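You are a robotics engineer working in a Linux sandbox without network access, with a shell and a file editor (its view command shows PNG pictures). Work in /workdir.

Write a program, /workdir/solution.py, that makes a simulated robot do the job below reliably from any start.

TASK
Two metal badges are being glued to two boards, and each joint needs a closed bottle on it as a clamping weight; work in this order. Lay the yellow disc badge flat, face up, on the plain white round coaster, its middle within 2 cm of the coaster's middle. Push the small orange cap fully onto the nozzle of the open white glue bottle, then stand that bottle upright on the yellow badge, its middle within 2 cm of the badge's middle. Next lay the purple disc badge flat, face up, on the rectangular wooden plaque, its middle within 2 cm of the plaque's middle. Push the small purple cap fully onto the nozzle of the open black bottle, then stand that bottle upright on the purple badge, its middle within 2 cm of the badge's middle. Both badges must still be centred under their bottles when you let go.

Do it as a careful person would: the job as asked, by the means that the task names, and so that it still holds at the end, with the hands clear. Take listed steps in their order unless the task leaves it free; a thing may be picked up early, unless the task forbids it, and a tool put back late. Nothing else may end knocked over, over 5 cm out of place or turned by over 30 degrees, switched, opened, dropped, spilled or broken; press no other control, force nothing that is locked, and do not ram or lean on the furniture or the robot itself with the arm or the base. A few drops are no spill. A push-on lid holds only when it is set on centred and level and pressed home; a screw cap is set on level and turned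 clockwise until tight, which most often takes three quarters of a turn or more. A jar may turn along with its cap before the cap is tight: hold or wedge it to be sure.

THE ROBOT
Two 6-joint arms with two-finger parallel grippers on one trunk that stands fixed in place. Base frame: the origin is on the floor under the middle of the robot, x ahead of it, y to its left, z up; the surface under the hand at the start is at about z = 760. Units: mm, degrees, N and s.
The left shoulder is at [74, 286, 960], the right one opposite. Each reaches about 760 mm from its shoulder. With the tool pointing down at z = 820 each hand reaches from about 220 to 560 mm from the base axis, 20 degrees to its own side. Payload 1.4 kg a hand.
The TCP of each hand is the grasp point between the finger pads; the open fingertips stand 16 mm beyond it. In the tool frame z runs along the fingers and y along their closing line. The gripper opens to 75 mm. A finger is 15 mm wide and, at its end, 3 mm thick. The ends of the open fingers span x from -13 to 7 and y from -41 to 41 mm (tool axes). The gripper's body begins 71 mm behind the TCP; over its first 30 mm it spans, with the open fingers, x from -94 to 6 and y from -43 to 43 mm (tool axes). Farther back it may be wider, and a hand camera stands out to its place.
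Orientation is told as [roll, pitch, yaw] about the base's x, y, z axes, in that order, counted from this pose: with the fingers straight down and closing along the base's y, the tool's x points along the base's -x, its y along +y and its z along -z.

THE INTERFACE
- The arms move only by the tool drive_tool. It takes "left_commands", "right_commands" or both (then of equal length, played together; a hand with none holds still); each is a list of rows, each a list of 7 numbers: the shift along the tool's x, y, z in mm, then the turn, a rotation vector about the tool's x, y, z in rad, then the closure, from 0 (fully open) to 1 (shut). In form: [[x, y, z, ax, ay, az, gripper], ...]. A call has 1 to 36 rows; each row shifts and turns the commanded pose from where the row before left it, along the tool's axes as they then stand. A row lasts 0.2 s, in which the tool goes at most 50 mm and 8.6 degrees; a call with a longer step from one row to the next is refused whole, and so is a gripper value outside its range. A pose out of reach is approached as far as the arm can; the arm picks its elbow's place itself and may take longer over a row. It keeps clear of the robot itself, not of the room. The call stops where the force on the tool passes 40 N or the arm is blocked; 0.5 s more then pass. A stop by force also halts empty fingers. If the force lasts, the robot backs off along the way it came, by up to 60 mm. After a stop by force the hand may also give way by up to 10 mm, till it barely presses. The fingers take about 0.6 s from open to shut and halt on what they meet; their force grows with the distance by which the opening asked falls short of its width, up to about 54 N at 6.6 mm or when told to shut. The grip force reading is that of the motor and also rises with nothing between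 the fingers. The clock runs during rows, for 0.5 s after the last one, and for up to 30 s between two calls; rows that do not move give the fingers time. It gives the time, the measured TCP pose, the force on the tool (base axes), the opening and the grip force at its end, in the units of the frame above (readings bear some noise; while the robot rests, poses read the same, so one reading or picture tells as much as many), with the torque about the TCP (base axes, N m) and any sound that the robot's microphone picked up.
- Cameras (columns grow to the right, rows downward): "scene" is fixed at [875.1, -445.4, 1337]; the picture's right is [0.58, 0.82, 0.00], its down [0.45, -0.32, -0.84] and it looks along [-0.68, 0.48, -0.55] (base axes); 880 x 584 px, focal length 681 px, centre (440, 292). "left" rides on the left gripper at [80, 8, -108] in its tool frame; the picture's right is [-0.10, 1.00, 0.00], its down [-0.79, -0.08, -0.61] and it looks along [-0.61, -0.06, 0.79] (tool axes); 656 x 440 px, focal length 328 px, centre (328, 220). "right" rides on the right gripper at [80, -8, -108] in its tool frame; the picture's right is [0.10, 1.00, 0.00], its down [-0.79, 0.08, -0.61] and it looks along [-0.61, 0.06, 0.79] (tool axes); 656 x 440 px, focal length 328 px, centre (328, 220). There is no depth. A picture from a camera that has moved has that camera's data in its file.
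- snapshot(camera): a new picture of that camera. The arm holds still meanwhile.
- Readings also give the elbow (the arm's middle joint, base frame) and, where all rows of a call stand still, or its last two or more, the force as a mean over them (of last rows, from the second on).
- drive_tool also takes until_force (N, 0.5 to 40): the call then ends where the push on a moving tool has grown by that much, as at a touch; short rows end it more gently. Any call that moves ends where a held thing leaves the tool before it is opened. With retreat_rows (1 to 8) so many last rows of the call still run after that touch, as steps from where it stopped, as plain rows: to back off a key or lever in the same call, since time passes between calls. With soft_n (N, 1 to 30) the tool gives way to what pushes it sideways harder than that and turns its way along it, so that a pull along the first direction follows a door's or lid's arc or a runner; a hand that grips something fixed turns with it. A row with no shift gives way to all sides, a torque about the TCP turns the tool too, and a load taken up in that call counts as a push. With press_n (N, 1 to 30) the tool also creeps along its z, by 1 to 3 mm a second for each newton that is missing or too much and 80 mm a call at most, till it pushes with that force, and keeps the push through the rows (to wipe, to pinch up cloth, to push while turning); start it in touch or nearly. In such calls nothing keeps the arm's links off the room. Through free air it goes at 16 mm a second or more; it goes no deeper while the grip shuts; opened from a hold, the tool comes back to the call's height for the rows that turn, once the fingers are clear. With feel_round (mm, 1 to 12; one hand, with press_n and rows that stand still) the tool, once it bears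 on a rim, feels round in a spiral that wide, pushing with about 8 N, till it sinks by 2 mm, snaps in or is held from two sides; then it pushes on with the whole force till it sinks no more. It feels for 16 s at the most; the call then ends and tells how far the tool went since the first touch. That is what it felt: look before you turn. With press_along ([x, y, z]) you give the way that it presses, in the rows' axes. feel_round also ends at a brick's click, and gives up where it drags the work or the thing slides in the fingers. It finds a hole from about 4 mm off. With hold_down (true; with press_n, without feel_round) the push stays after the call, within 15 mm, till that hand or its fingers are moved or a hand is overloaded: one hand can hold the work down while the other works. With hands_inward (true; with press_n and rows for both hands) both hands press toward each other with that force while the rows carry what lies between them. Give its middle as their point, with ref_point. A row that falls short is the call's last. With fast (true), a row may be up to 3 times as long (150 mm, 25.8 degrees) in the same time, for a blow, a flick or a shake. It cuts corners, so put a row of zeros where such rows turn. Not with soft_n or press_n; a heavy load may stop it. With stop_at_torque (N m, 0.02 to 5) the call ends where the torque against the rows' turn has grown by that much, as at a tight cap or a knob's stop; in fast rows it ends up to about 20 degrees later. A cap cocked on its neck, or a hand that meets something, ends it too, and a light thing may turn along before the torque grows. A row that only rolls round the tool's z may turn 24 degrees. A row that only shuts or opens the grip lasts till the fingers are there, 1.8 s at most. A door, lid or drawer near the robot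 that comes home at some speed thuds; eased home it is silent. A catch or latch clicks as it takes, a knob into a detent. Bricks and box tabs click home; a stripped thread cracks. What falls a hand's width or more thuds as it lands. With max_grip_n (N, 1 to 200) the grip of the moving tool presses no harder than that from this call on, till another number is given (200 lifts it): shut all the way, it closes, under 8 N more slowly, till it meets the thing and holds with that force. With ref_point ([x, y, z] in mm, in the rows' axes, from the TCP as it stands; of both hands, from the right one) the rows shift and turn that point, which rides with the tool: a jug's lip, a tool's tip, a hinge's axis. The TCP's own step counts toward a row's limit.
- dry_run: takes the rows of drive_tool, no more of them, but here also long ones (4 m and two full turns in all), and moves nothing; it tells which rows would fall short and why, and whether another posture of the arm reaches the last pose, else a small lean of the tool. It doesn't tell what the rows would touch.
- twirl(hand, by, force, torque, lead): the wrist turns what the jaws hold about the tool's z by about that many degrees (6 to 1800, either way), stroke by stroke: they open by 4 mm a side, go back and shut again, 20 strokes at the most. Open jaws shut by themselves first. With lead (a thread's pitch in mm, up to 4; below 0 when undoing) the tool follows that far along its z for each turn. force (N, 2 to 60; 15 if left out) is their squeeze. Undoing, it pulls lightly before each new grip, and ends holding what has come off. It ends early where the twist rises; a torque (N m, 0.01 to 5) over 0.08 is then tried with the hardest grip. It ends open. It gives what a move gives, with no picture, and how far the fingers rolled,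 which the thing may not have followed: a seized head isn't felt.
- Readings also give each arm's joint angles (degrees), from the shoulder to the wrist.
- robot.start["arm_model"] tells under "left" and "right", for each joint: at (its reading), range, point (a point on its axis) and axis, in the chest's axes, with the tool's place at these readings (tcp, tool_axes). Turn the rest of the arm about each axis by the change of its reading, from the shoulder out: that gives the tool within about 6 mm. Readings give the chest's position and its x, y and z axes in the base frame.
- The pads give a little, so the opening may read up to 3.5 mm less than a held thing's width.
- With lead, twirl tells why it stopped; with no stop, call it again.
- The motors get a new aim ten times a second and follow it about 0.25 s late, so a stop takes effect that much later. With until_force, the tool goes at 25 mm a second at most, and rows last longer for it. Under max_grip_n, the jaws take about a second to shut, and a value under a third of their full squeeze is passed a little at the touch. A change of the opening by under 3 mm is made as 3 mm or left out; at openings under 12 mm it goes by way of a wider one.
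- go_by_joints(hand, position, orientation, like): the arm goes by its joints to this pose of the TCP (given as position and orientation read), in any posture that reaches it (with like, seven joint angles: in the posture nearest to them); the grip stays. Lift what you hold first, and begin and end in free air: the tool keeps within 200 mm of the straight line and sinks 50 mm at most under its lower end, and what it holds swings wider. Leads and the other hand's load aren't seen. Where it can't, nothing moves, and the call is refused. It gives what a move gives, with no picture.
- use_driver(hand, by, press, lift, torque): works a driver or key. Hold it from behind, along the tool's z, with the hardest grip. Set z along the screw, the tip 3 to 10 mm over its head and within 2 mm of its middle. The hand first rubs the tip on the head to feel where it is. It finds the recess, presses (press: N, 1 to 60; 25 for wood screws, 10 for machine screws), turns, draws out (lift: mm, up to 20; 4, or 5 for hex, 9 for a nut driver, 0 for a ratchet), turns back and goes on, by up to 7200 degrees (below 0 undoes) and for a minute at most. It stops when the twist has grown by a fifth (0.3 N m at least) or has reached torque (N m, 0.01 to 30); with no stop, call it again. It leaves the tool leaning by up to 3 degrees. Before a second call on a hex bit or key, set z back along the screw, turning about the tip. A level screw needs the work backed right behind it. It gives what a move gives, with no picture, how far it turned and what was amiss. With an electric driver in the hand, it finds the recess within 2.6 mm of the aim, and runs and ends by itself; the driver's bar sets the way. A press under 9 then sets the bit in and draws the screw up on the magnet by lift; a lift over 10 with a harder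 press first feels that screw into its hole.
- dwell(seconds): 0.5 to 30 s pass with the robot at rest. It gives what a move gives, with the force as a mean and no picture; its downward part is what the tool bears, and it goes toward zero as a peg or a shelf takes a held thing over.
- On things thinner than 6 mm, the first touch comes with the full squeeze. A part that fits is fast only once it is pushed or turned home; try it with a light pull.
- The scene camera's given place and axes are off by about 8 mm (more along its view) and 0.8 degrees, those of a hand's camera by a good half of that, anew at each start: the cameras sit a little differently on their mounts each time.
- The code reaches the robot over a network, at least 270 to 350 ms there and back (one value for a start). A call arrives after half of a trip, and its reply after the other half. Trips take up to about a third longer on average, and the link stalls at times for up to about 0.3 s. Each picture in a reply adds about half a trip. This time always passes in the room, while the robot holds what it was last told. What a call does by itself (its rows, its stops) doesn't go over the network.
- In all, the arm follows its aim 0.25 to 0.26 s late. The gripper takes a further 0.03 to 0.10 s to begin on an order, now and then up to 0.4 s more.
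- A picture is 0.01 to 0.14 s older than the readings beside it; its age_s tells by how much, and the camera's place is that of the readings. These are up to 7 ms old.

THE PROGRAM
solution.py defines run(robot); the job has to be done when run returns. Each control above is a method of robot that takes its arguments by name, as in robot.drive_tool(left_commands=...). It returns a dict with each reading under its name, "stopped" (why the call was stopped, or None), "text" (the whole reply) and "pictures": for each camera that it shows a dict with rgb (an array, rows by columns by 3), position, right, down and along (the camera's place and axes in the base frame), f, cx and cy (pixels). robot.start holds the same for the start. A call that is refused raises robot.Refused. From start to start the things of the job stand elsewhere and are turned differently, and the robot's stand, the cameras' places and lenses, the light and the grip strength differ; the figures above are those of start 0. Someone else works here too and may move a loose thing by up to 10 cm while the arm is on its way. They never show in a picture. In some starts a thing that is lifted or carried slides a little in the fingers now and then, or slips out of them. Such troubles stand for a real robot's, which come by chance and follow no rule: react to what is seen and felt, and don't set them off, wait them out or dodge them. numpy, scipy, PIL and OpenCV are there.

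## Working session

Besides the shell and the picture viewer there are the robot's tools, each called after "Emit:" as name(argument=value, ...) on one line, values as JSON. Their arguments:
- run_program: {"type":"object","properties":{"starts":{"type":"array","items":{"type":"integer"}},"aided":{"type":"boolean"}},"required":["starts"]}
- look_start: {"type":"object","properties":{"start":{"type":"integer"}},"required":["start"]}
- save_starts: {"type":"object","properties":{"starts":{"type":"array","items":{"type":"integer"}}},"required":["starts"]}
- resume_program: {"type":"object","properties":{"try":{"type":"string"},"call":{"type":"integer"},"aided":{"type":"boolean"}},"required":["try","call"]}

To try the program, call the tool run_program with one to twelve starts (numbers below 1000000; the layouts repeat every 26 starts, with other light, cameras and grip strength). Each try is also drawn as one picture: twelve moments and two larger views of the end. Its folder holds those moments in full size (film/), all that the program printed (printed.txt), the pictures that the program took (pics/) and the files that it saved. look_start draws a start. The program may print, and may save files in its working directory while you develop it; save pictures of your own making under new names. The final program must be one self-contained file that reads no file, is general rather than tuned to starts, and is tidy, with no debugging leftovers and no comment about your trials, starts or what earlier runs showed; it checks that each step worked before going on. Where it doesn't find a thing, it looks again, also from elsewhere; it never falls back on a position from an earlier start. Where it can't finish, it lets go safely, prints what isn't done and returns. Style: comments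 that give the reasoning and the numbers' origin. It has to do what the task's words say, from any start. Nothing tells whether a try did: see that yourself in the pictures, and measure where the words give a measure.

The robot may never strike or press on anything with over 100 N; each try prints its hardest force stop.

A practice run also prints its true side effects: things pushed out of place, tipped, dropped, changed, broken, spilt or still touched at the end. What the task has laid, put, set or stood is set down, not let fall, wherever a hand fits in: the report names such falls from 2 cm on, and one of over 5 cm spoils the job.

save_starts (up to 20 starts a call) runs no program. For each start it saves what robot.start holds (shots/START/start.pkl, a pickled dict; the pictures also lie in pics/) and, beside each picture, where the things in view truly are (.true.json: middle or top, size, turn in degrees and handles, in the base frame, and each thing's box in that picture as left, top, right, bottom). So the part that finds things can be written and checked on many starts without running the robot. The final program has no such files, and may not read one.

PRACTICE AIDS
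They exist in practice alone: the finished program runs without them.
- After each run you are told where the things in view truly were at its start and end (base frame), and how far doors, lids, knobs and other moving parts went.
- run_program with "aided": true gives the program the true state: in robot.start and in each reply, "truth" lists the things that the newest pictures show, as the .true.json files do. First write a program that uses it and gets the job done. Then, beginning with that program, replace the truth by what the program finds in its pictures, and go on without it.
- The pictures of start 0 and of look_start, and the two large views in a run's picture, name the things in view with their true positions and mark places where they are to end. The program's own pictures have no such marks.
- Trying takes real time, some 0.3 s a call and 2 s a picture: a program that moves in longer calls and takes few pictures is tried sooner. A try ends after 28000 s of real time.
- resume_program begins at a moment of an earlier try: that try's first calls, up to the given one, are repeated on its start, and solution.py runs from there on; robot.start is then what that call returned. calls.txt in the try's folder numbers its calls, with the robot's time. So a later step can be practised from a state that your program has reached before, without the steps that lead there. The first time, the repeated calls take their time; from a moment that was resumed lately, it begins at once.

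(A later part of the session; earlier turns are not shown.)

View /workdir/pics/v.png

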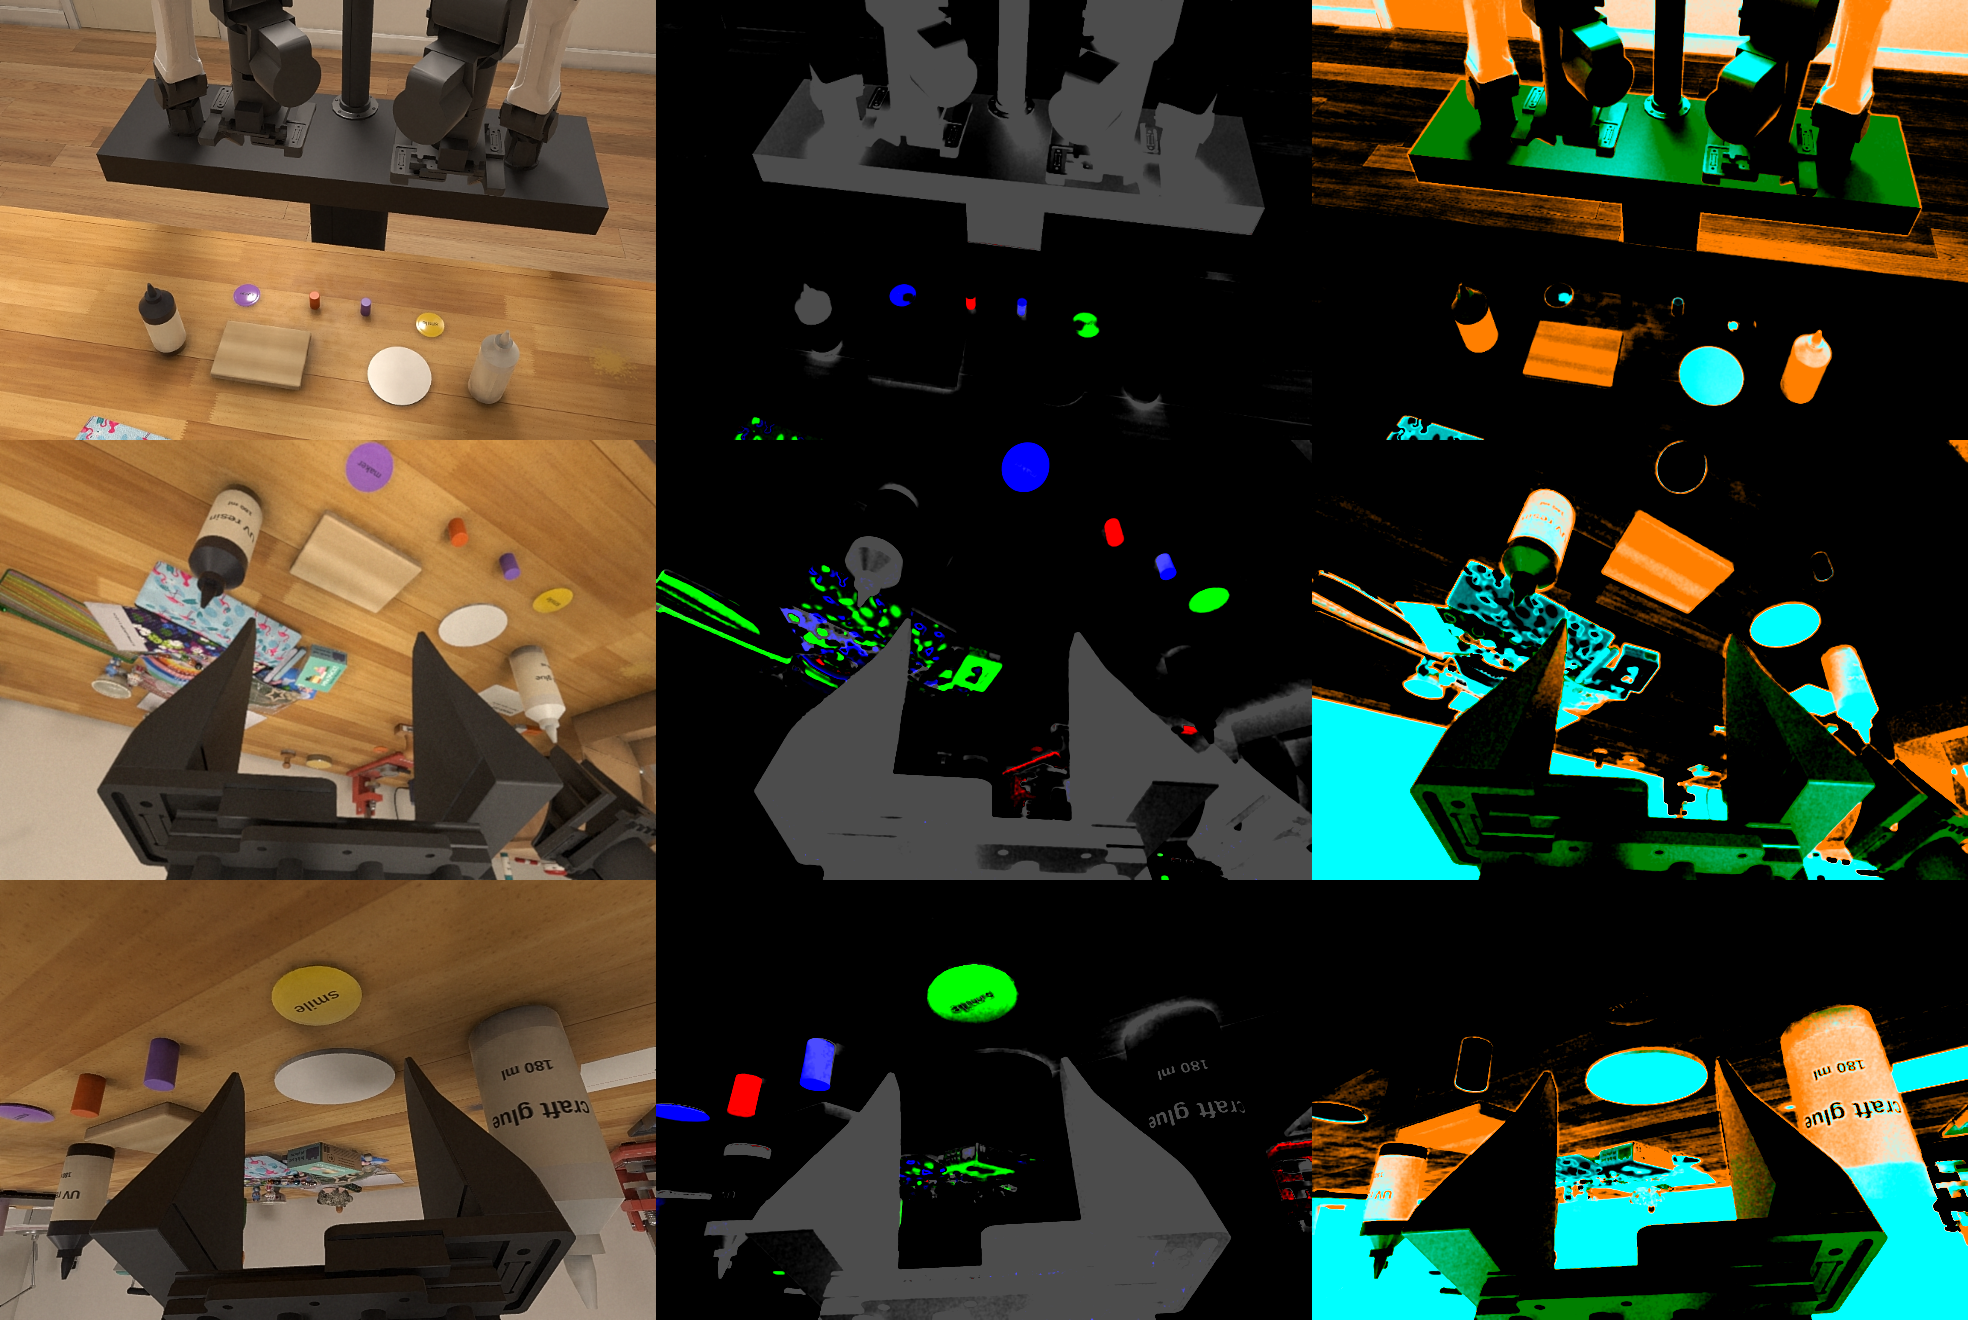

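```bash
cd /workdir; ls; ls src runs; cat src/a_geometry.py
```

```text
cal0.py
cal1.py
cal2.py
cal3.py
cal4.py
cams.pkl
colors.py
colors2.py
dump.py
e1.py
e2.py
exp_base.py
fing.pkl
fing.py
kin.py
mont.py
pics
runs
shots
show.py
solution.py
src
start0
t_survey.py
vis0.py
runs:
004_start4
005_start4

src:
a_geometry.py
b_vision.py
c_world.py
"""Glue two badges to two boards and weigh each down with a closed bottle.

The arm readings are off by millimetres and degrees, far more than a 16 mm cap
on a nozzle allows.  So every picture is matched against the outlines of the
things of the job, and one filter keeps the places of these things together
with the present error of each arm.  All moves are planned in that corrected
frame.  Units are mm, N and radians, except where a name says degrees.
"""
from types import SimpleNamespace

import cv2
import numpy as np
from scipy.spatial.transform import Rotation

HANDS = ("left", "right")
UP = np.array([0.0, 0.0, 1.0])
TABLE_Z = 760.0          # given; the filter takes up what it is off by
FULL_OPENING = 75.0      # given


# ------------------------------------------------------------------ geometry

def turn(vector):
    """The rotation matrix of a rotation vector."""
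    angle = np.linalg.norm(vector)
    if angle < 1e-12:
        return np.eye(3)
    x, y, z = np.asarray(vector) / angle
    k = np.array([[0, -z, y], [z, 0, -x], [-y, x, 0]])
    return np.eye(3) + np.sin(angle) * k + (1 - np.cos(angle)) * k @ k


def turn_of(matrix):
    return Rotation.from_matrix(matrix).as_rotvec()


def nearest_rotation(columns):
    return Rotation.from_matrix(np.array(columns, float).T).as_matrix()


def length(vector):
    return float(np.linalg.norm(vector))


def ramp(value, zero, one):
    return np.clip((value - zero) / (one - zero), 0, 1)


class Pose:
    """A place and its axes; `a * b` is b, given in a, as seen from outside."""

    def __init__(self, p=(0, 0, 0), axes=np.eye(3)):
        self.p, self.axes = np.array(p, float), np.array(axes, float)

    def __mul__(self, other):
        return Pose(self.p + self.axes @ other.p, self.axes @ other.axes)

    def inverse(self):
        return Pose(-self.axes.T @ self.p, self.axes.T)

    def carry(self, points):
        return np.asarray(points) @ self.axes.T + self.p

    def moved(self, shift, spin=(0, 0, 0)):
        """Shifted, and turned about its own origin, along the outer axes."""
        return Pose(self.p + shift, turn(spin) @ self.axes)

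    def towards(self, other, part):
        return self.moved(part * (other.p - self.p), part * turn_of(other.axes @ self.axes.T))


FINGERS_DOWN = np.diag([-1.0, 1.0, -1.0])     # the tool's axes at roll = pitch = yaw = 0


def tool_axes(heading, lean):
    """Fingers closing level, leaning forward by `lean` along `heading`."""
    return turn(heading * UP) @ turn([0, -lean, 0]) @ FINGERS_DOWN


def lathe(*rings):
    """The corners of a convex body of revolution, from its (radius, height) rings."""
    angle = np.linspace(0, 2 * np.pi, 48, endpoint=False)
    return np.vstack([np.c_[r * np.cos(angle), r * np.sin(angle), np.full(48, z)] for r, z in rings])


def block(xs, ys, zs):
    return np.array([[x, y, z] for x in xs for y in ys for z in zs], float)


# ------------------------------------------------- the things and the gripper

# Visible shapes as convex parts, measured from pictures, standing on z = 0.
# A badge's dome overhangs its 38 mm body, the plaque's edge is chamfered, and
# a bottle is a body with a shoulder, a collar and a tapering nozzle.
COLLAR_Z, NOZZLE_Z, CAP_HEIGHT = 120.0, 143.0, 26.5
CAP = lathe((7.9, 0), (7.9, CAP_HEIGHT))
BOTTLE = [lathe((24.2, 0), (24.2, 98), (11.2, 113)), lathe((11.2, 113), (11.2, COLLAR_Z))]
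NOZZLE = lathe((5.6, COLLAR_Z), (5.6, 128), (2.0, NOZZLE_Z))
SHAPES = {
    "badge": [lathe((20.0, 0), (21.7, 3), (12, 5.3), (5, 6))],
    "coaster": [lathe((45.1, 0), (45.1, 3.8))],
    "plaque": [np.vstack([block((-64.5, 64.5), (-44.5, 44.5), (0, 12)),
                          block((-61.5, 61.5), (-41.5, 41.5), (14,))])],
    "cap": [CAP],
    "bottle": BOTTLE + [NOZZLE],
}
# (radius, height) of the body that can be gripped or bumped into
SIZES = {"badge": (19.0, 6.0), "coaster": (45.0, 4.0), "plaque": (79.0, 14.0),
         "cap": (8.0, 27.0), "bottle": (24.0, 147.0)}
# name: kind, colour class
THINGS = {
    "white bottle": ("bottle", "pale"), "black bottle": ("bottle", "dark"),
    "orange cap": ("cap", "orange"), "purple cap": ("cap", "purple"),
    "yellow badge": ("badge", "yellow"), "purple badge": ("badge", "purple"),
    "coaster": ("coaster", "white"), "plaque": ("plaque", "beige"),
}

# A finger's outline as its camera sees it: (x, distance outward from the pad,
# z) in tool axes, down the outer edge to the tip and back up the far edge.
FINGER_OUTLINE = np.array([
    [6.5, 19.7, -41], [6.5, 13.0, -25], [6.5, 7.0, -10.5], [6.5, 4.9, 3], [6.5, 2.7, 15],
    [6.5, 0, 15], [-4.5, 0, 15], [-11.9, 0, 7], [-18.5, 0, -1], [-32.8, 0, -23]])
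FINGERTIP = np.array([6.5, 0, 15.5])     # the corner that is lowest when the tool leans forward


def gripper_parts(opening):
    """The gripper as convex parts in tool axes: two per finger, then its body."""
    tip = block((-5, 7), (0, 3), (16,))
    knee = block((-26, 7), (0, 7), (-10,))
    root = block((-60, 7), (0, 27), (-57, -71))
    parts = [(np.vstack(part) + [0, opening / 2, 0]) * [1, side, 1]
             for side in (-1, 1) for part in ((tip, knee), (knee, root))]
    return parts + [block((-94, 7), (-45, 45), (-101, -57))]


class Thing:
    def __init__(self, name, slot):
        self.name, self.slot = name, slot       # slot: where the filter keeps x, y and heading
        self.kind, self.colour = THINGS[name]
        self.radius, self.height = SIZES[self.kind]
        self.known = False                      # has a place in the filter
        self.lying = False                      # on its side
        self.floor = TABLE_Z                    # the height of what it rests on
        self.holder = None                      # the arm that holds it
        self.in_hand = None                     # then: its pose in tool axes
        self.cap = None                         # of a bottle: the cap that is on it
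        self.bottle = None                      # of a cap: the bottle it is on

    def parts(self):
        return BOTTLE + [CAP + COLLAR_Z * UP] if self.cap else SHAPES[self.kind]

    def loose(self):
        return self.holder is None and self.bottle is None

    def top(self):
        return self.floor + (2 * self.radius if self.lying else self.height)

    def resting(self, x, y, heading, lying, floor):
        """Its pose with its middle over (x, y); lying, its top points along the heading."""
        spot = Pose([x, y, floor], turn(heading * UP))
        if lying:
            return spot * Pose([-self.height / 2, 0, self.radius], turn([0, np.pi / 2, 0]))
        return spot


# ---------------------------------------------------------------- kinematics

class Linkage:
    """One arm's six moving joints, from the model that the robot hands over."""

    def __init__(self, start, hand):
        model = start["arm_model"][hand]
        self.used = [i for i, (low, high) in enumerate(model["range"]) if high > low]
        chest = Pose(start["chest position"], nearest_rotation(start["chest axes"]))
        self.rest = np.radians(model["at"])[self.used]
        self.limits = np.radians(model["range"])[self.used]
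        self.points = chest.carry(model["point"])[self.used]
        self.axes = np.array(model["axis"])[self.used] @ chest.axes.T
        self.tool = chest * Pose(model["tcp"], nearest_rotation(model["tool_axes"]))

    def forward(self, angles):
        """The tool's pose, and each joint's point and axis."""
        frame, points, axes = Pose(), [], []
        for point, axis, change in zip(self.points, self.axes, angles - self.rest):
            points.append(frame.carry(point))
            axes.append(frame.axes @ axis)
            spin = turn(axis * change)
            frame = frame * Pose(point - spin @ point, spin)
        return frame * self.tool, np.array(points), np.array(axes)

    def solve(self, goal, angles=None):
        """Joint angles for a tool pose (damped least squares), or None."""
        angles = self.rest if angles is None else angles
        lever = 200.0      # weighs a radian like the shift it makes over the hand's length
        for _ in range(30):
            tool, points, axes = self.forward(angles)
            miss = np.r_[goal.p - tool.p, lever * turn_of(goal.axes @ tool.axes.T)]
            if length(miss) < 0.5:
                return angles
            slope = np.vstack([np.cross(axes, tool.p - points).T, lever * axes.T])
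            step = np.linalg.solve(slope.T @ slope + 100 * np.eye(6), slope.T @ miss)
            angles = np.clip(angles + step * min(1, 0.35 / np.abs(step).max()), *self.limits.T)
        return None

    def slack(self, angles):
        """How far the tightest joint is from its limit; the elbow's limit is the stretched arm."""
        return float(np.minimum(angles - self.limits[:, 0], self.limits[:, 1] - angles).min())

    def heading_to(self, point):
        return float(np.arctan2(*(point - self.points[0])[1::-1]))
```

```bash
cd /workdir; cat src/b_vision.py
```

```text
# ------------------------------------------------------------------ pictures

def sample(image, pixels):
    """The image's values at pixel positions of any array shape."""
    grid = pixels.reshape(-1, 2).astype(np.float32)
    count = len(grid)
    grid = np.pad(grid, ((0, -count % 1024), (0, 0))).reshape(-1, 1024, 2)   # remap takes short rows only
    values = cv2.remap(image, grid, None, cv2.INTER_LINEAR, borderMode=cv2.BORDER_REPLICATE)
    return values.reshape(-1, *image.shape[2:])[:count].reshape(*pixels.shape[:-1], *image.shape[2:])


def within(polygon, pixels):
    sides = np.roll(polygon, -1, 0) - polygon
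    outward = np.c_[sides[:, 1], -sides[:, 0]]
    return (pixels @ outward.T < (polygon * outward).sum(1)).all(1)


class View:
    """One picture, with the pose that its camera is believed to have had."""

    def __init__(self, picture, pose):
        self.pose, self.focal = pose, picture["f"]
        self.centre = np.array([picture["cx"], picture["cy"]]) - 0.5
        self.smooth = cv2.GaussianBlur(picture["rgb"].astype(np.float32), (0, 0), 0.7)
        self.size = np.array(self.smooth.shape[1::-1])
        # Brightness, red over green and green over blue, as logarithms: exposure
        # and colour cast then only add constants.  Shadows change the first
        # alone, so it counts least in telling an edge.
        red, green, blue = np.moveaxis(np.log(self.smooth + 6), 2, 0)
        self.tones = np.dstack([green, red - green, green - blue])
        self.contrast = self.tones * np.float32([0.6, 1.4, 1.4])
        self.classes = {}

    def sort_colours(self):
        """Grade each pixel from 0 to 1 for each colour class.

        The wood of the table serves as the white balance.  Each ramp lies about
        midway between the measured tones of a thing and of what it could be
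        mistaken for."""
        tones = self.tones[::4, ::4].reshape(-1, 3)
        wood = np.array([0, 0.32, 0.58])
        for spread in (0.25, 0.15):
            near = np.hypot(2 * (tones[:, 1] - wood[1]), tones[:, 2] - wood[2]) < spread
            wood = np.median(tones[near] if near.any() else tones, axis=0)
        light, red, yellow = np.moveaxis(self.tones - np.float32(wood), 2, 0)
        grey = -red - yellow          # 0 for wood, 0.4 for plaque and labels, 0.75 for white
        plain = ramp(yellow, -0.8, -0.65) * ramp(red, -0.5, -0.36) * ramp(red, 0.02, -0.04)
        pale = plain * ramp(grey, 0.13, 0.28) * ramp(light, -0.95, -0.65)
        self.classes = {
            "yellow": ramp(yellow - 2 * red, 0.25, 0.5) * ramp(red, 0.12, 0.03) * ramp(light, -0.8, -0.5),
            "orange": ramp(red, 0.18, 0.32) * ramp(yellow, -0.35, -0.15),
            "purple": ramp(yellow, -0.55, -0.75) * ramp(red, -0.24, -0.12) * ramp(red, 0.4, 0.28),
            "white": plain * ramp(grey, 0.45, 0.6) * ramp(light, -0.5, -0.2),
            "beige": pale * ramp(grey, 0.68, 0.56),
            "pale": pale,
            "dark": ramp(light, -0.35, -0.7) * ramp(red, 0.25, 0.12),
        }
        self.classes["label"] = np.maximum(pale, self.classes["dark"])
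        self.classes["wood"] = ramp(np.hypot(1.5 * red, yellow), 0.42, 0.28) * ramp(light, -1.0, -0.7)

    def project(self, points):
        """Pixels and depths of points."""
        local = (points - self.pose.p) @ self.pose.axes
        depth = local[..., 2]
        return self.focal * local[..., :2] / np.maximum(depth, 5)[..., None] + self.centre, depth

    def gradient(self, points, normals):
        """How many pixels each point's image moves along its normal per mm of shift."""
        local = (points - self.pose.p) @ self.pose.axes
        along = -(normals * local[:, :2]).sum(1) / local[:, 2]
        return (self.focal / local[:, 2:] * np.c_[normals, along]) @ self.pose.axes.T

    def cover(self, parts, margin):
        """The depth from which these convex parts hide what lies behind, per pixel."""
        cover = np.full(self.size[::-1], np.inf, np.float32)
        for part in sorted(parts, key=lambda part: -self.project(part)[1].min()):
            pixels, depth = self.project(part)
            if depth.max() > 5:
                hull = cv2.convexHull(np.clip(pixels, -2e4, 2e4).astype(np.int32))
                cv2.fillConvexPoly(cover, hull, float(depth.min()))
                cv2.polylines(cover, [hull], True, float(depth.min()), 2 * margin + 1)
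        return cover

    def visible(self, points, cover):
        pixels, depth = self.project(points)
        inside = ((pixels > 3) & (pixels < self.size - 4)).all(-1) & (depth > 15)
        column, row = np.moveaxis(np.clip(pixels, 0, self.size - 1).astype(int), -1, 0)
        return pixels, inside & (depth < cover[row, column])

    def outline(self, parts):
        """Points 2.5 px apart on the outline of convex parts, and its outward normals."""
        hulls = []
        for part in parts:
            pixels, depth = self.project(part)
            if depth.min() < 15:
                return np.zeros((0, 3)), np.zeros((0, 2))
            corners = cv2.convexHull(pixels.astype(np.float32), returnPoints=False)[:, 0]
            hulls.append((part[corners], pixels[corners]))
        points, normals = [], []
        for corners, pixels in hulls:
            sides = np.roll(pixels, -1, 0) - pixels
            lengths = np.linalg.norm(sides, axis=1) + 1e-9
            starts = np.r_[0, np.cumsum(lengths)]
            way = np.arange(0, starts[-1], max(2.5, starts[-1] / 300))
            side = np.searchsorted(starts, way, side="right") - 1
            part = ((way - starts[side]) / lengths[side])[:, None]
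            point = corners[side] * (1 - part) + np.roll(corners, -1, 0)[side] * part
            normal = np.c_[sides[side, 1], -sides[side, 0]] / lengths[side, None]
            outer = np.ones(len(way), bool)
            for _, other in hulls:
                if other is not pixels:
                    outer &= ~within(other, self.project(point)[0] + normal)
            points.append(point[outer])
            normals.append(normal[outer])
        return np.vstack(points), np.vstack(normals)

    def edges(self, pixels, normals, reach, dark_inside=False):
        """The offset along each normal of the best edge within reach, and its strength."""
        steps = np.arange(-reach - 1.5, reach + 1.6, 0.5)
        line = pixels[:, None] + normals[:, None] * steps[:, None]
        if dark_inside:
            profile = sample(self.smooth, line).mean(2)
            jump = (profile[:, 4:] - profile[:, :-4]) / 60
        else:
            beside = normals[:, None, ::-1] * [-1, 1]
            profile = sum(sample(self.contrast, line + k * beside) for k in (-1, 0, 1)) / 3
            jump = np.linalg.norm(profile[:, 4:] - profile[:, :-4], axis=2)
        steps = steps[2:-2]
        best = np.clip((jump * np.exp(-0.5 * (steps / reach) ** 2)).argmax(1), 1, len(steps) - 2)
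        before, peak, after = (jump[np.arange(len(best)), best + k] for k in (-1, 0, 1))
        fraction = np.clip(0.5 * (before - after) / np.minimum(before - 2 * peak + after, -1e-6), -1, 1)
        return steps[best] + 0.5 * fraction, peak


EDGE_NOISE = 1.0     # px; edges are found to 0.3 px, but neighbours err alike


def fit_outline(view, parts, guess, spread, cover, reach=6.0, outline=None):
    """Move a body from its guessed pose until its outline lies on edges of the picture.

    `spread` is how far it may shift (3 values) and turn (3).  The result tells
    which share of the outline is in sight and which share of that has an edge."""
    change = np.zeros(6)
    for reach in (reach, reach, 0.7 * reach, max(0.5 * reach, 2.0), 2.0, 2.0):
        pose = guess.moved(change[:3], change[3:])
        points, normals = outline(pose) if outline else view.outline([pose.carry(part) for part in parts])
        pixels, seen = view.visible(points, cover)
        if seen.sum() < 8:
            return None
        points, normals, pixels = points[seen], normals[seen], pixels[seen]
        offsets, strength = view.edges(pixels, normals, reach, dark_inside=outline is not None)
        gradient = view.gradient(points, normals)
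        slope = np.c_[gradient, np.cross(points - pose.p, gradient)]
        step = np.zeros(6)
        for _ in range(4):
            misses = offsets - slope @ step
            weights = ramp(strength, 0.03, 0.25) / (1 + (4 * misses / reach) ** 2) / EDGE_NOISE ** 2
            stiffness = slope.T @ (slope * weights[:, None]) + np.diag(spread ** -2.0)
            step = np.linalg.solve(stiffness, slope.T @ (weights * offsets) - change / spread ** 2)
        change += step
    misses = offsets - slope @ step
    return SimpleNamespace(
        pose=guess.moved(change[:3], change[3:]), change=change, stiffness=stiffness, seen=seen.mean(),
        support=np.mean((np.abs(misses) < 1.0) & (strength > 0.08)), count=int(seen.sum()),
        points=pose.inverse().carry(points), normals=normals, weights=weights,
        targets=pixels + normals * offsets[:, None])


def probes(thing, pose, camera):
    """Points that should show the thing's colours, and points around it that should not.

    Gives (colour class, points, whether inside).  Those of a cylinder lie in the
    plane through its axis that faces the camera."""
    around = np.linspace(0, 2 * np.pi, 12, endpoint=False)
    circle = np.c_[np.cos(around), np.sin(around), 0 * around]
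    if thing.kind == "plaque":
        frame = np.vstack([block((-1, -0.4, 0.4, 1), (-1, 1), (0,)), block((-1, 1), (-0.4, 0.4), (0,))])
        groups = [(thing.colour, np.vstack([frame * [55, 35, 0], frame[::2] * [30, 20, 0]]) + 14 * UP, True),
                  (thing.colour, frame * [78, 58, 0] + 7 * UP, False)]
    elif thing.kind in ("badge", "coaster"):
        radius = SHAPES[thing.kind][0][:, 0].max()
        groups = [(thing.colour, np.vstack([0.8 * circle, 0.45 * circle[::2]]) * radius + 4 * UP, True),
                  (thing.colour, circle * (1.1 * radius + 6) + 3 * UP, False)]
    else:
        sight = pose.inverse().carry(camera) * [1, 1, 0]
        side = np.cross(UP, sight / max(length(sight), 1e-6))

        def sheet(offsets, heights):
            return np.array([side * offset + UP * height for offset in offsets for height in heights])

        if thing.kind == "cap":
            groups = [(thing.colour, sheet((-4.5, 0, 4.5), (3, 10, 17, 24)), True),
                      (thing.colour, np.vstack([sheet((-13, 13), (3, 10, 17, 24)), sheet((0,), (-22, 48))]), False)]
        else:
            # Both bottles wear a pale label; their own colour shows at shoulder and collar.
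            groups = [("label", sheet((-17, 0, 17), (8, 30, 50, 70)), True),
                      ("pale", sheet((-18, 18), (28, 42, 56)), True),
                      (thing.colour, np.vstack([sheet((-16, 0, 16), (92, 100)), sheet((0,), (110, 118))]), True),
                      ("label", np.vstack([sheet((-31, 31), (8, 30, 50, 70, 92)), sheet((-22, 22), (140,))]), False)]
    return [(colour, pose.carry(points), inside) for colour, points, inside in groups]


def colour_scores(view, groups, shifts, cover):
    """How well the probes match when shifted by each of `shifts`: up to 1, and 0 if out of sight."""
    inner, outer = np.ones(len(shifts)), np.zeros(len(shifts))
    for colour, points, inside in groups:
        pixels, seen = view.visible(shifts[:, None] + points, cover)
        # Hidden probes count for nothing; at least half of a group has to speak.
        mean = (sample(view.classes[colour], pixels) * seen).sum(1) / np.maximum(seen.sum(1), len(points) / 2)
        if inside:
            inner = np.minimum(inner, mean)
        else:
            outer = mean
    return inner * (1 - 0.8 * outer)
```

```bash
cd /workdir; cat src/c_world.py; cat fing.py; cat exp_base.py; cat t_survey.py; cat show.py; cat colors.py
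```

```text
# ---------------------------------------------------- what is known to be where

# The part of the table that either hand can get at: x from, x to, y from, y to.
WORK_AREA = (170.0, 720.0, -560.0, 600.0)


class World:
    """A Kalman filter over each camera's pose error and each thing's x, y and heading."""

    def __init__(self):
        self.slots = {"left": 0, "right": 6, "scene": 12}
        self.things = {name: Thing(name, 18 + 3 * i) for i, name in enumerate(THINGS)}
        self.state = np.zeros(18 + 3 * len(THINGS))
        # Stated errors: "some millimetres and 2 to 6 degrees" for a hand, 8 mm
        # and 0.8 degrees for the scene camera.  The table's height adds to all.
        hand, scene = [6.0] * 3 + [0.05] * 3, [7.0] * 3 + [0.01] * 3
        self.variance = np.diag(np.r_[hand, hand, scene, [100.0, 100.0, 1.0] * len(THINGS)] ** 2)
        self.variance[np.ix_([2, 8, 14], [2, 8, 14])] += 8.0 ** 2

    def error(self, camera):
        return self.state[self.slots[camera]:][:6]

    def corrected(self, camera, read):
        return read.moved(self.error(camera)[:3], self.error(camera)[3:])

    def uncorrected(self, camera, true):
        return true.moved(-self.error(camera)[:3], -self.error(camera)[3:])

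    def doubt(self, slot, spread):
        index = np.arange(slot, slot + len(spread))
        self.variance[index, index] += np.square(spread)

    def spread(self, slot, count):
        return np.sqrt(np.diag(self.variance)[slot:slot + count])

    def place(self, thing):
        return self.state[thing.slot:thing.slot + 2].copy()

    def pose(self, thing):
        return thing.resting(*self.state[thing.slot:thing.slot + 3], thing.lying, thing.floor)

    def standing(self):
        return [thing for thing in self.things.values() if thing.known and thing.loose()]

    def put(self, thing, place, heading=0.0, lying=False, spread=40.0):
        """Give a thing a new place, of which the filter is to know nothing else."""
        span = slice(thing.slot, thing.slot + 3)
        self.state[span] = *place, heading
        self.variance[span, :] = self.variance[:, span] = 0
        self.doubt(thing.slot, [spread, spread, 0.5])
        thing.known, thing.lying = True, lying
        thing.floor = self.floor_at(place, thing)

    def distance(self, thing, points):
        """The level distance of points from a thing's footprint; below 0 inside."""
        x, y, heading = self.state[thing.slot:thing.slot + 3]
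        local = (np.asarray(points)[..., :2] - [x, y]) @ turn(heading * UP)[:2, :2]
        if thing.kind == "plaque" or thing.lying:
            beyond = np.abs(local) - ([thing.height / 2, thing.radius] if thing.lying else [65, 45])
            return np.linalg.norm(np.maximum(beyond, 0), axis=-1) + np.minimum(beyond.max(-1), 0)
        return np.linalg.norm(local, axis=-1) - thing.radius

    def floor_at(self, place, thing):
        """The height at which a thing would rest there: boards carry all, badges carry bottles."""
        carriers = {"coaster": (), "plaque": (), "badge": ("coaster", "plaque")}.get(
            thing.kind, ("coaster", "plaque", "badge"))
        return max([TABLE_Z] + [other.top() for other in self.standing()
                                if other.kind in carriers and self.distance(other, place) < 0])

    def absorb(self, camera, view, read, mount, matches):
        """Update the filter from matched outlines; gives the things that have been moved."""
        slot, moved = self.slots[camera], []

        def solve(variance):
            prior, state = np.linalg.inv(variance), self.state.copy()
            for _ in range(4):
                carrier = read.moved(state[slot:slot + 3], state[slot + 3:slot + 6])
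                view.pose = carrier * mount
                stiffness, pull = prior.copy(), prior @ (self.state - state)
                cost = (self.state - state) @ pull
                for thing, match in matches.items():
                    x, y, heading = state[thing.slot:thing.slot + 3]
                    points = thing.resting(x, y, heading, thing.lying, thing.floor).carry(match.points)
                    misses = ((match.targets - view.project(points)[0]) * match.normals).sum(1)
                    gradient = view.gradient(points, match.normals)
                    slope = np.zeros((len(points), len(state)))
                    slope[:, slot:slot + 6] = -np.c_[gradient, np.cross(points - carrier.p, gradient)]
                    slope[:, thing.slot:thing.slot + 2] = gradient[:, :2]
                    if thing.kind == "plaque" or thing.lying:
                        slope[:, thing.slot + 2] = np.cross(points - [x, y, 0], gradient)[:, 2]
                    stiffness += slope.T @ (slope * match.weights[:, None])
                    pull += slope.T @ (match.weights * misses)
                    cost += match.weights @ misses ** 2
                state += np.linalg.solve(stiffness, pull)
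            return cost, state, stiffness

        def freed(thing):
            variance = self.variance.copy()
            variance[thing.slot + np.arange(3), thing.slot + np.arange(3)] += np.square([60, 60, 0.5])
            return variance

        for thing in matches:
            self.doubt(thing.slot, [0.4, 0.4, 0.003])      # what the shapes are off by; keeps the filter humble
        cost, state, stiffness = solve(self.variance)
        # A thing has been moved if letting it go explains the picture far better (5 sigma).
        while cost > 25 and len(moved) < len(matches):
            trials = {thing: solve(freed(thing)) for thing in matches if thing not in moved}
            thing = min(trials, key=lambda thing: trials[thing][0])
            if cost - trials[thing][0] < 25:
                break
            moved.append(thing)
            self.variance, (cost, state, stiffness) = freed(thing), trials[thing]
        self.state, self.variance = state, np.linalg.inv(stiffness)
        view.pose = self.corrected(camera, read) * mount
        return moved

    def find(self, camera, view, thing, cover, middle, radius, lying):
        """Search the table round `middle` by colour, then prove the best places by their outline."""
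        step = max(3.0, min(thing.radius / 3, 8.0))
        offsets = np.arange(-radius, radius + step, step)
        grid = np.stack(np.meshgrid(offsets, offsets), -1).reshape(-1, 2)
        grid = grid[np.hypot(*grid.T) <= radius + step] + middle
        grid = grid[((grid > WORK_AREA[::2]) & (grid < WORK_AREA[1::2])).all(1)]
        if not len(grid):
            return None
        headings = [0.0]
        if thing.kind == "plaque" or lying:
            headings = np.arange(0, 2 * np.pi if lying and thing.kind == "bottle" else np.pi, np.pi / 12)
        floor = self.floor_at(middle, thing) if radius < 50 else TABLE_Z
        shifts = np.c_[grid - middle, np.zeros(len(grid))]
        scores = np.array([colour_scores(view, probes(thing, thing.resting(*middle, heading, lying, floor), view.pose.p),
                                         shifts, cover) for heading in headings])
        camera_spread = self.spread(self.slots[camera], 6)
        best = None
        for _ in range(3):
            turned, spot = np.unravel_index(scores.argmax(), scores.shape)
            if scores[turned, spot] < (0.3 if best is None else 0.9 * best.colour):
                break
            # The middle of the plateau round the peak is steadier than the peak.
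            near = np.hypot(*(grid - grid[spot]).T) < 1.5 * thing.radius
            place = grid[near & (scores[turned] > 0.9 * scores[turned, spot])].mean(0)
            scores[:, near] = 0
            match = self.prove(view, thing, cover, place, headings[turned], lying, camera_spread, 1.2 * step)
            if match and (best is None or match.merit > best.merit):
                best = match
        return best

    def prove(self, view, thing, cover, place, heading, lying, camera_spread, miss):
        """Fit the thing's outline at a place that is good to `miss` mm; None if it isn't there."""
        guess = thing.resting(*place, heading, lying, self.floor_at(place, thing))
        away = length(guess.p - view.pose.p)
        tilt = camera_spread[3:5].max() + 0.005
        spread = np.array([15, 15, 1 + camera_spread[2] + away * tilt, tilt, tilt, 0.2])
        match = fit_outline(view, thing.parts(), guess, spread, cover, np.clip(miss * view.focal / away, 3, 12))
        if match is None:
            return None
        match.colour = colour_scores(view, probes(thing, match.pose, view.pose.p), np.zeros((1, 3)), cover)[0]
        match.merit = match.colour * match.support * np.sqrt(match.seen)
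        match.lying, match.heading = lying, heading + match.change[5]
        match.place = match.pose.carry(UP * thing.height / 2 * lying)[:2]
        plausible = (np.abs(match.change / spread) < 3.5).all()
        return match if plausible and match.seen > 0.4 and match.support > 0.6 and match.colour > 0.35 else None


from cal0 import *
import os
def toolcam(pic,reading,h):
    c=Cam(pic); p=np.array(reading[h+'_position']); R=rpy_to_R(reading[h+'_orientation'])
    c.p=R.T@(c.p-p); c.R=R.T@c.R; return c
ZO=np.array([16,10,4,-2,-8,-16,-24,-32,-40]); ZI=np.array([16,8,0,-10,-22,-34])
def model(s,w):
    out=[]
    for sg in (-1,1):
        o=np.c_[np.full(len(ZO),6.5),s[:len(ZO)],ZO+0.0]; i=np.c_[s[len(ZO):len(ZO)+len(ZI)],np.zeros(len(ZI)),ZI+0.0]
        P=np.vstack([o[::-1],[[6.5,0,16]],i]); P[:,2]+=s[-2]; P[:,1]=sg*(P[:,1]+w/2+s[-1])
        if sg<0: P=P[::-1]
        out.append(P)
    return out
def pts(c,s,w):
    X=[];N=[]
    for P in model(s,w):
        for a,b in zip(P[:-1],P[1:]):
            e=c.proj(b)-c.proj(a); t=np.linspace(0.125,0.875,4)[:,None]
            X.append(a*(1-t)+b*t); N.append(np.tile(np.array([-e[1],e[0]])/np.linalg.norm(e),(4,1)))
    return np.vstack(X),np.vstack(N)
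def dark_edges(G,u,n,reach):
    t=np.arange(-reach-1.5,reach+1.51,0.5); g=(u[:,None]+n[:,None]*t[None,:,None]).astype(np.float32)
    S=cv2.remap(G,g[...,0],g[...,1],cv2.INTER_LINEAR,borderMode=cv2.BORDER_REPLICATE)
    D=(S[:,4:]-S[:,:-4]); t=t[2:-2]; j=np.clip(D.argmax(1),1,len(t)-2); i=np.arange(len(u))
    a,b,c=D[i,j-1],D[i,j],D[i,j+1]
    return t[j]+0.5*np.clip(0.5*(a-c)/np.minimum(a-2*b+c,-1e-6),-1,1),b
if __name__=='__main__':
    C=[]
    for i in sorted(map(int,os.listdir('shots'))):
        s=pickle.load(open(f'shots/{i}/start.pkl','rb'))
        for h in ('left','right'): C.append((toolcam(s['pictures'][h],s,h),h,s[h+'_gripper_width']))
    for h in ('left','right'):
        a=np.array([np.r_[c.p,np.degrees(vr(c.R))] for c,hh,w in C if hh==h]); print(h,a.mean(0),a.std(0))
    s=np.r_[3,4,5,6,8,11,14,17,20,-3,-11,-19,-29,-41,-53,0,0.]
    G=[cv2.GaussianBlur(c.img.astype(np.float32).mean(2),(0,0),0.6) for c,_,_ in C]
    D=np.zeros((len(C),6))
    for k,(c,h,w) in enumerate(C):
        X,N=pts(c,s,w); best=-1e9; Gb=cv2.GaussianBlur(G[k],(0,0),1.5)
        for dx in range(-12,13,2):
            for dy in range(-12,13,2):
                for dz in (-8,-4,0,4,8):
                    d=np.r_[c.R@[dx,dy,dz],0,0,0]; u=c.moved(d).proj(X); f=lambda u: cv2.remap(Gb,u[None,:,0].astype(np.float32),u[None,:,1].astype(np.float32),1)
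                    sc=np.clip(f(u+3*N)-f(u-3*N),-30,50).mean()
                    if sc>best: best=sc; D[k]=d
    sc=np.r_[np.full(3,.01),np.full(3,1e-5)]; pri=np.r_[[3.5]*3,[0.005]*3]
    for reach in (8,6,5,4,3,2,2,2):
        ns=len(s); H=np.zeros((ns+6*len(C),)*2); g=np.zeros(len(H)); RR=[]
        for k,(c,h,w) in enumerate(C):
            cc=c.moved(D[k]); X,N=pts(cc,s,w); u=cc.proj(X); t,b=dark_edges(G[k],u,N,reach); r=-t
            Jm=np.zeros((len(r),ns+6))
            for j in range(ns): e=np.zeros(ns); e[j]=.01; Jm[:,j]=((cc.proj(pts(cc,s+e,w)[0])-u)*N).sum(1)/.01
            for j in range(6): e=np.zeros(6); e[j]=sc[j]; Jm[:,ns+j]=((c.moved(D[k]+e).proj(X)-u)*N).sum(1)/sc[j]
            W=np.clip(b/25,0,1)/(1+(r/(reach/4))**2); ix=np.r_[0:ns,ns+6*k:ns+6*k+6]
            H[np.ix_(ix,ix)]+=Jm.T@(Jm*W[:,None]); g[ix]+=Jm.T@(W*r); RR.append(r)
            H[ix[-6:],ix[-6:]]+=1/pri**2; g[ix[-6:]]+=D[k]/pri**2
        H[range(ns),range(ns)]+=0.1; H[ns-1,ns-1]+=1e9
        dx=-np.linalg.solve(H,g); s=s+dx[:ns]; D+=dx[ns:].reshape(-1,6)
        print(reach,np.median(np.abs(RR)),s)
    print('mount mean',D[0::2].mean(0),D[1::2].mean(0),'std',D[:,:3].std(0),np.degrees(D[:,3:]).std(0))
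    print(np.round(np.median(np.abs(RR),1),2)); print(np.round(np.median(RR,0),1))
    ims=[]
    for k in (0,1,8,11):
        c,h,w=C[k]; cc=c.moved(D[k]); X,N=pts(cc,s,w)
        im=cv2.resize((255*(c.img[150:330,150:490,::-1]/255)**.6).astype(np.uint8),None,fx=2.8,fy=2.8,interpolation=cv2.INTER_CUBIC)
        for u in cc.proj(X): cv2.circle(im,tuple(np.round(((u-150+0.5)*2.8-0.5)*16).astype(int).tolist()),16,(0,255,0),-1,cv2.LINE_AA,4)
        ims.append(im)
    grid(ims,2,'pics/v.png'); pickle.dump((s,D),open('fing.pkl','wb'))
import pickle, time
class Log:
    def __init__(s,robot):
        s.r=robot; s.start=robot.start; s.log=[('start',{},robot.start)]; s.last=robot.start; s.Refused=robot.Refused
    def call(s,name,**kw):
        out=getattr(s.r,name)(**kw)
        s.log.append((name,kw,out))
        if 'left_position' in out: s.last=out
        return out
    def save(s): pickle.dump(s.log,open('log.pkl','wb'))
    def pose(s,h): return np.array(s.last[h+'_position']),rpy_to_R(s.last[h+'_orientation'])
def rows_to(p0,R0,p1,R1,g,step=40,ang=7):
    w=vr(R0.T@R1); n=int(max(1,np.ceil(np.linalg.norm(p1-p0)/step),np.ceil(np.degrees(np.linalg.norm(w))/ang)))
    rows=[];R=R0
    for i in range(n):
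        rows.append([*map(float,R.T@(p1-p0)/n),*map(float,w/n),g]); R=R@rv(w/n)
    return rows
def things(out):
    t=out.get('truth'); 
    return t['things'] if isinstance(t,dict) else t
import pickle,sys,os,time,json
exec(open('src/a_geometry.py').read()+open('src/b_vision.py').read()+open('src/c_world.py').read())
from show import grid
from colors import alltruth
np.set_printoptions(precision=2,suppress=True,linewidth=190)
s=pickle.load(open('shots/4/start.pkl','rb'))
ims=[]
L=pickle.load(open('runs/005_start4/log.pkl','rb'))
for pic in (s['pictures']['scene'],L[34][2]['pictures']['right'],L[10][2]['pictures']['left']):
    v=View(pic,Pose()); v.sort_colours()
    c=v.classes
    ims.append(pic['rgb'][:440,:656,::-1] if pic['rgb'].shape[0]==440 else cv2.resize(pic['rgb'][:,:,::-1],(656,440)))
    a=np.dstack([c['purple'],c['yellow'],c['orange']])+0.3*c['dark'][...,None]
    b=np.dstack([c['white'],c['pale']*0.5+c['white']*0.5,c['beige']])
    ims+= [cv2.resize((np.clip(x,0,1)*255).astype(np.uint8),(656,440)) for x in (a,b)]
grid(ims,3,'pics/v.png')
import pickle,cv2,numpy as np,sys,glob
def grid(ims,cols,fn):
    h=max(i.shape[0] for i in ims); w=max(i.shape[1] for i in ims)
    ims=[np.pad(i,((0,h-i.shape[0]),(0,w-i.shape[1]),(0,0))) for i in ims]
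    while len(ims)%cols: ims.append(ims[0]*0)
    cv2.imwrite(fn,np.vstack([np.hstack(ims[r:r+cols]) for r in range(0,len(ims),cols)]))
def files(fs,cols=3,fn='pics/v.png',crop=None,sc=1):
    ims=[]
    for f in fs:
        im=cv2.imread(f)
        if crop: im=im[crop[1]:crop[3],crop[0]:crop[2]]
        im=cv2.resize(im,None,fx=sc,fy=sc,interpolation=cv2.INTER_CUBIC if sc>1 else cv2.INTER_AREA)
        cv2.putText(im,f.split('/')[-1][:-4],(5,18),0,0.6,(0,255,255),2); ims.append(im)
    grid(ims,cols,fn)
from cal0 import *
import json,os
rows=[];cams={}
def alltruth(i):
    th={}
    for c in ['scene','left','right']:
        for t in json.load(open(f'shots/{i}/pics/000_{c}.true.json'))['things']:
            if truth_parts(t): th[(t['name'],tuple(t['centre']))]=t
    T=list(th.values()); b=sorted([t for t in T if t['name']=='badge blank'],key=lambda t:t['centre'][1])
    for t in T: t['key']={'blank coaster':'coaster','glue bottle':'white bottle','resin bottle':'black bottle','wooden plaque':'plaque','glue bottle cap':'orange cap','resin bottle cap':'purple cap'}.get(t['name'])
    b[0]['key']='purple badge'; b[-1]['key']='yellow badge'
    return T
if __name__=='__main__':
  for i in sorted(map(int,os.listdir('shots'))):
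    s=pickle.load(open(f'shots/{i}/start.pkl','rb')); T=alltruth(i); objs=[truth_parts(t) for t in T]
    for h,pic in s['pictures'].items():
        try: d,c,e=locate(Cam(pic),objs,h!='scene')
        except Exception as ex: print(i,h,ex); continue
        cams[i,h]=(c,d,np.median(np.abs(e['res'])),len(e['res']))
        print(i,h,d[:3],np.degrees(d[3:]),'%.2f'%cams[i,h][2],len(e['res']))
  pickle.dump(cams,open('cams.pkl','wb'))
```

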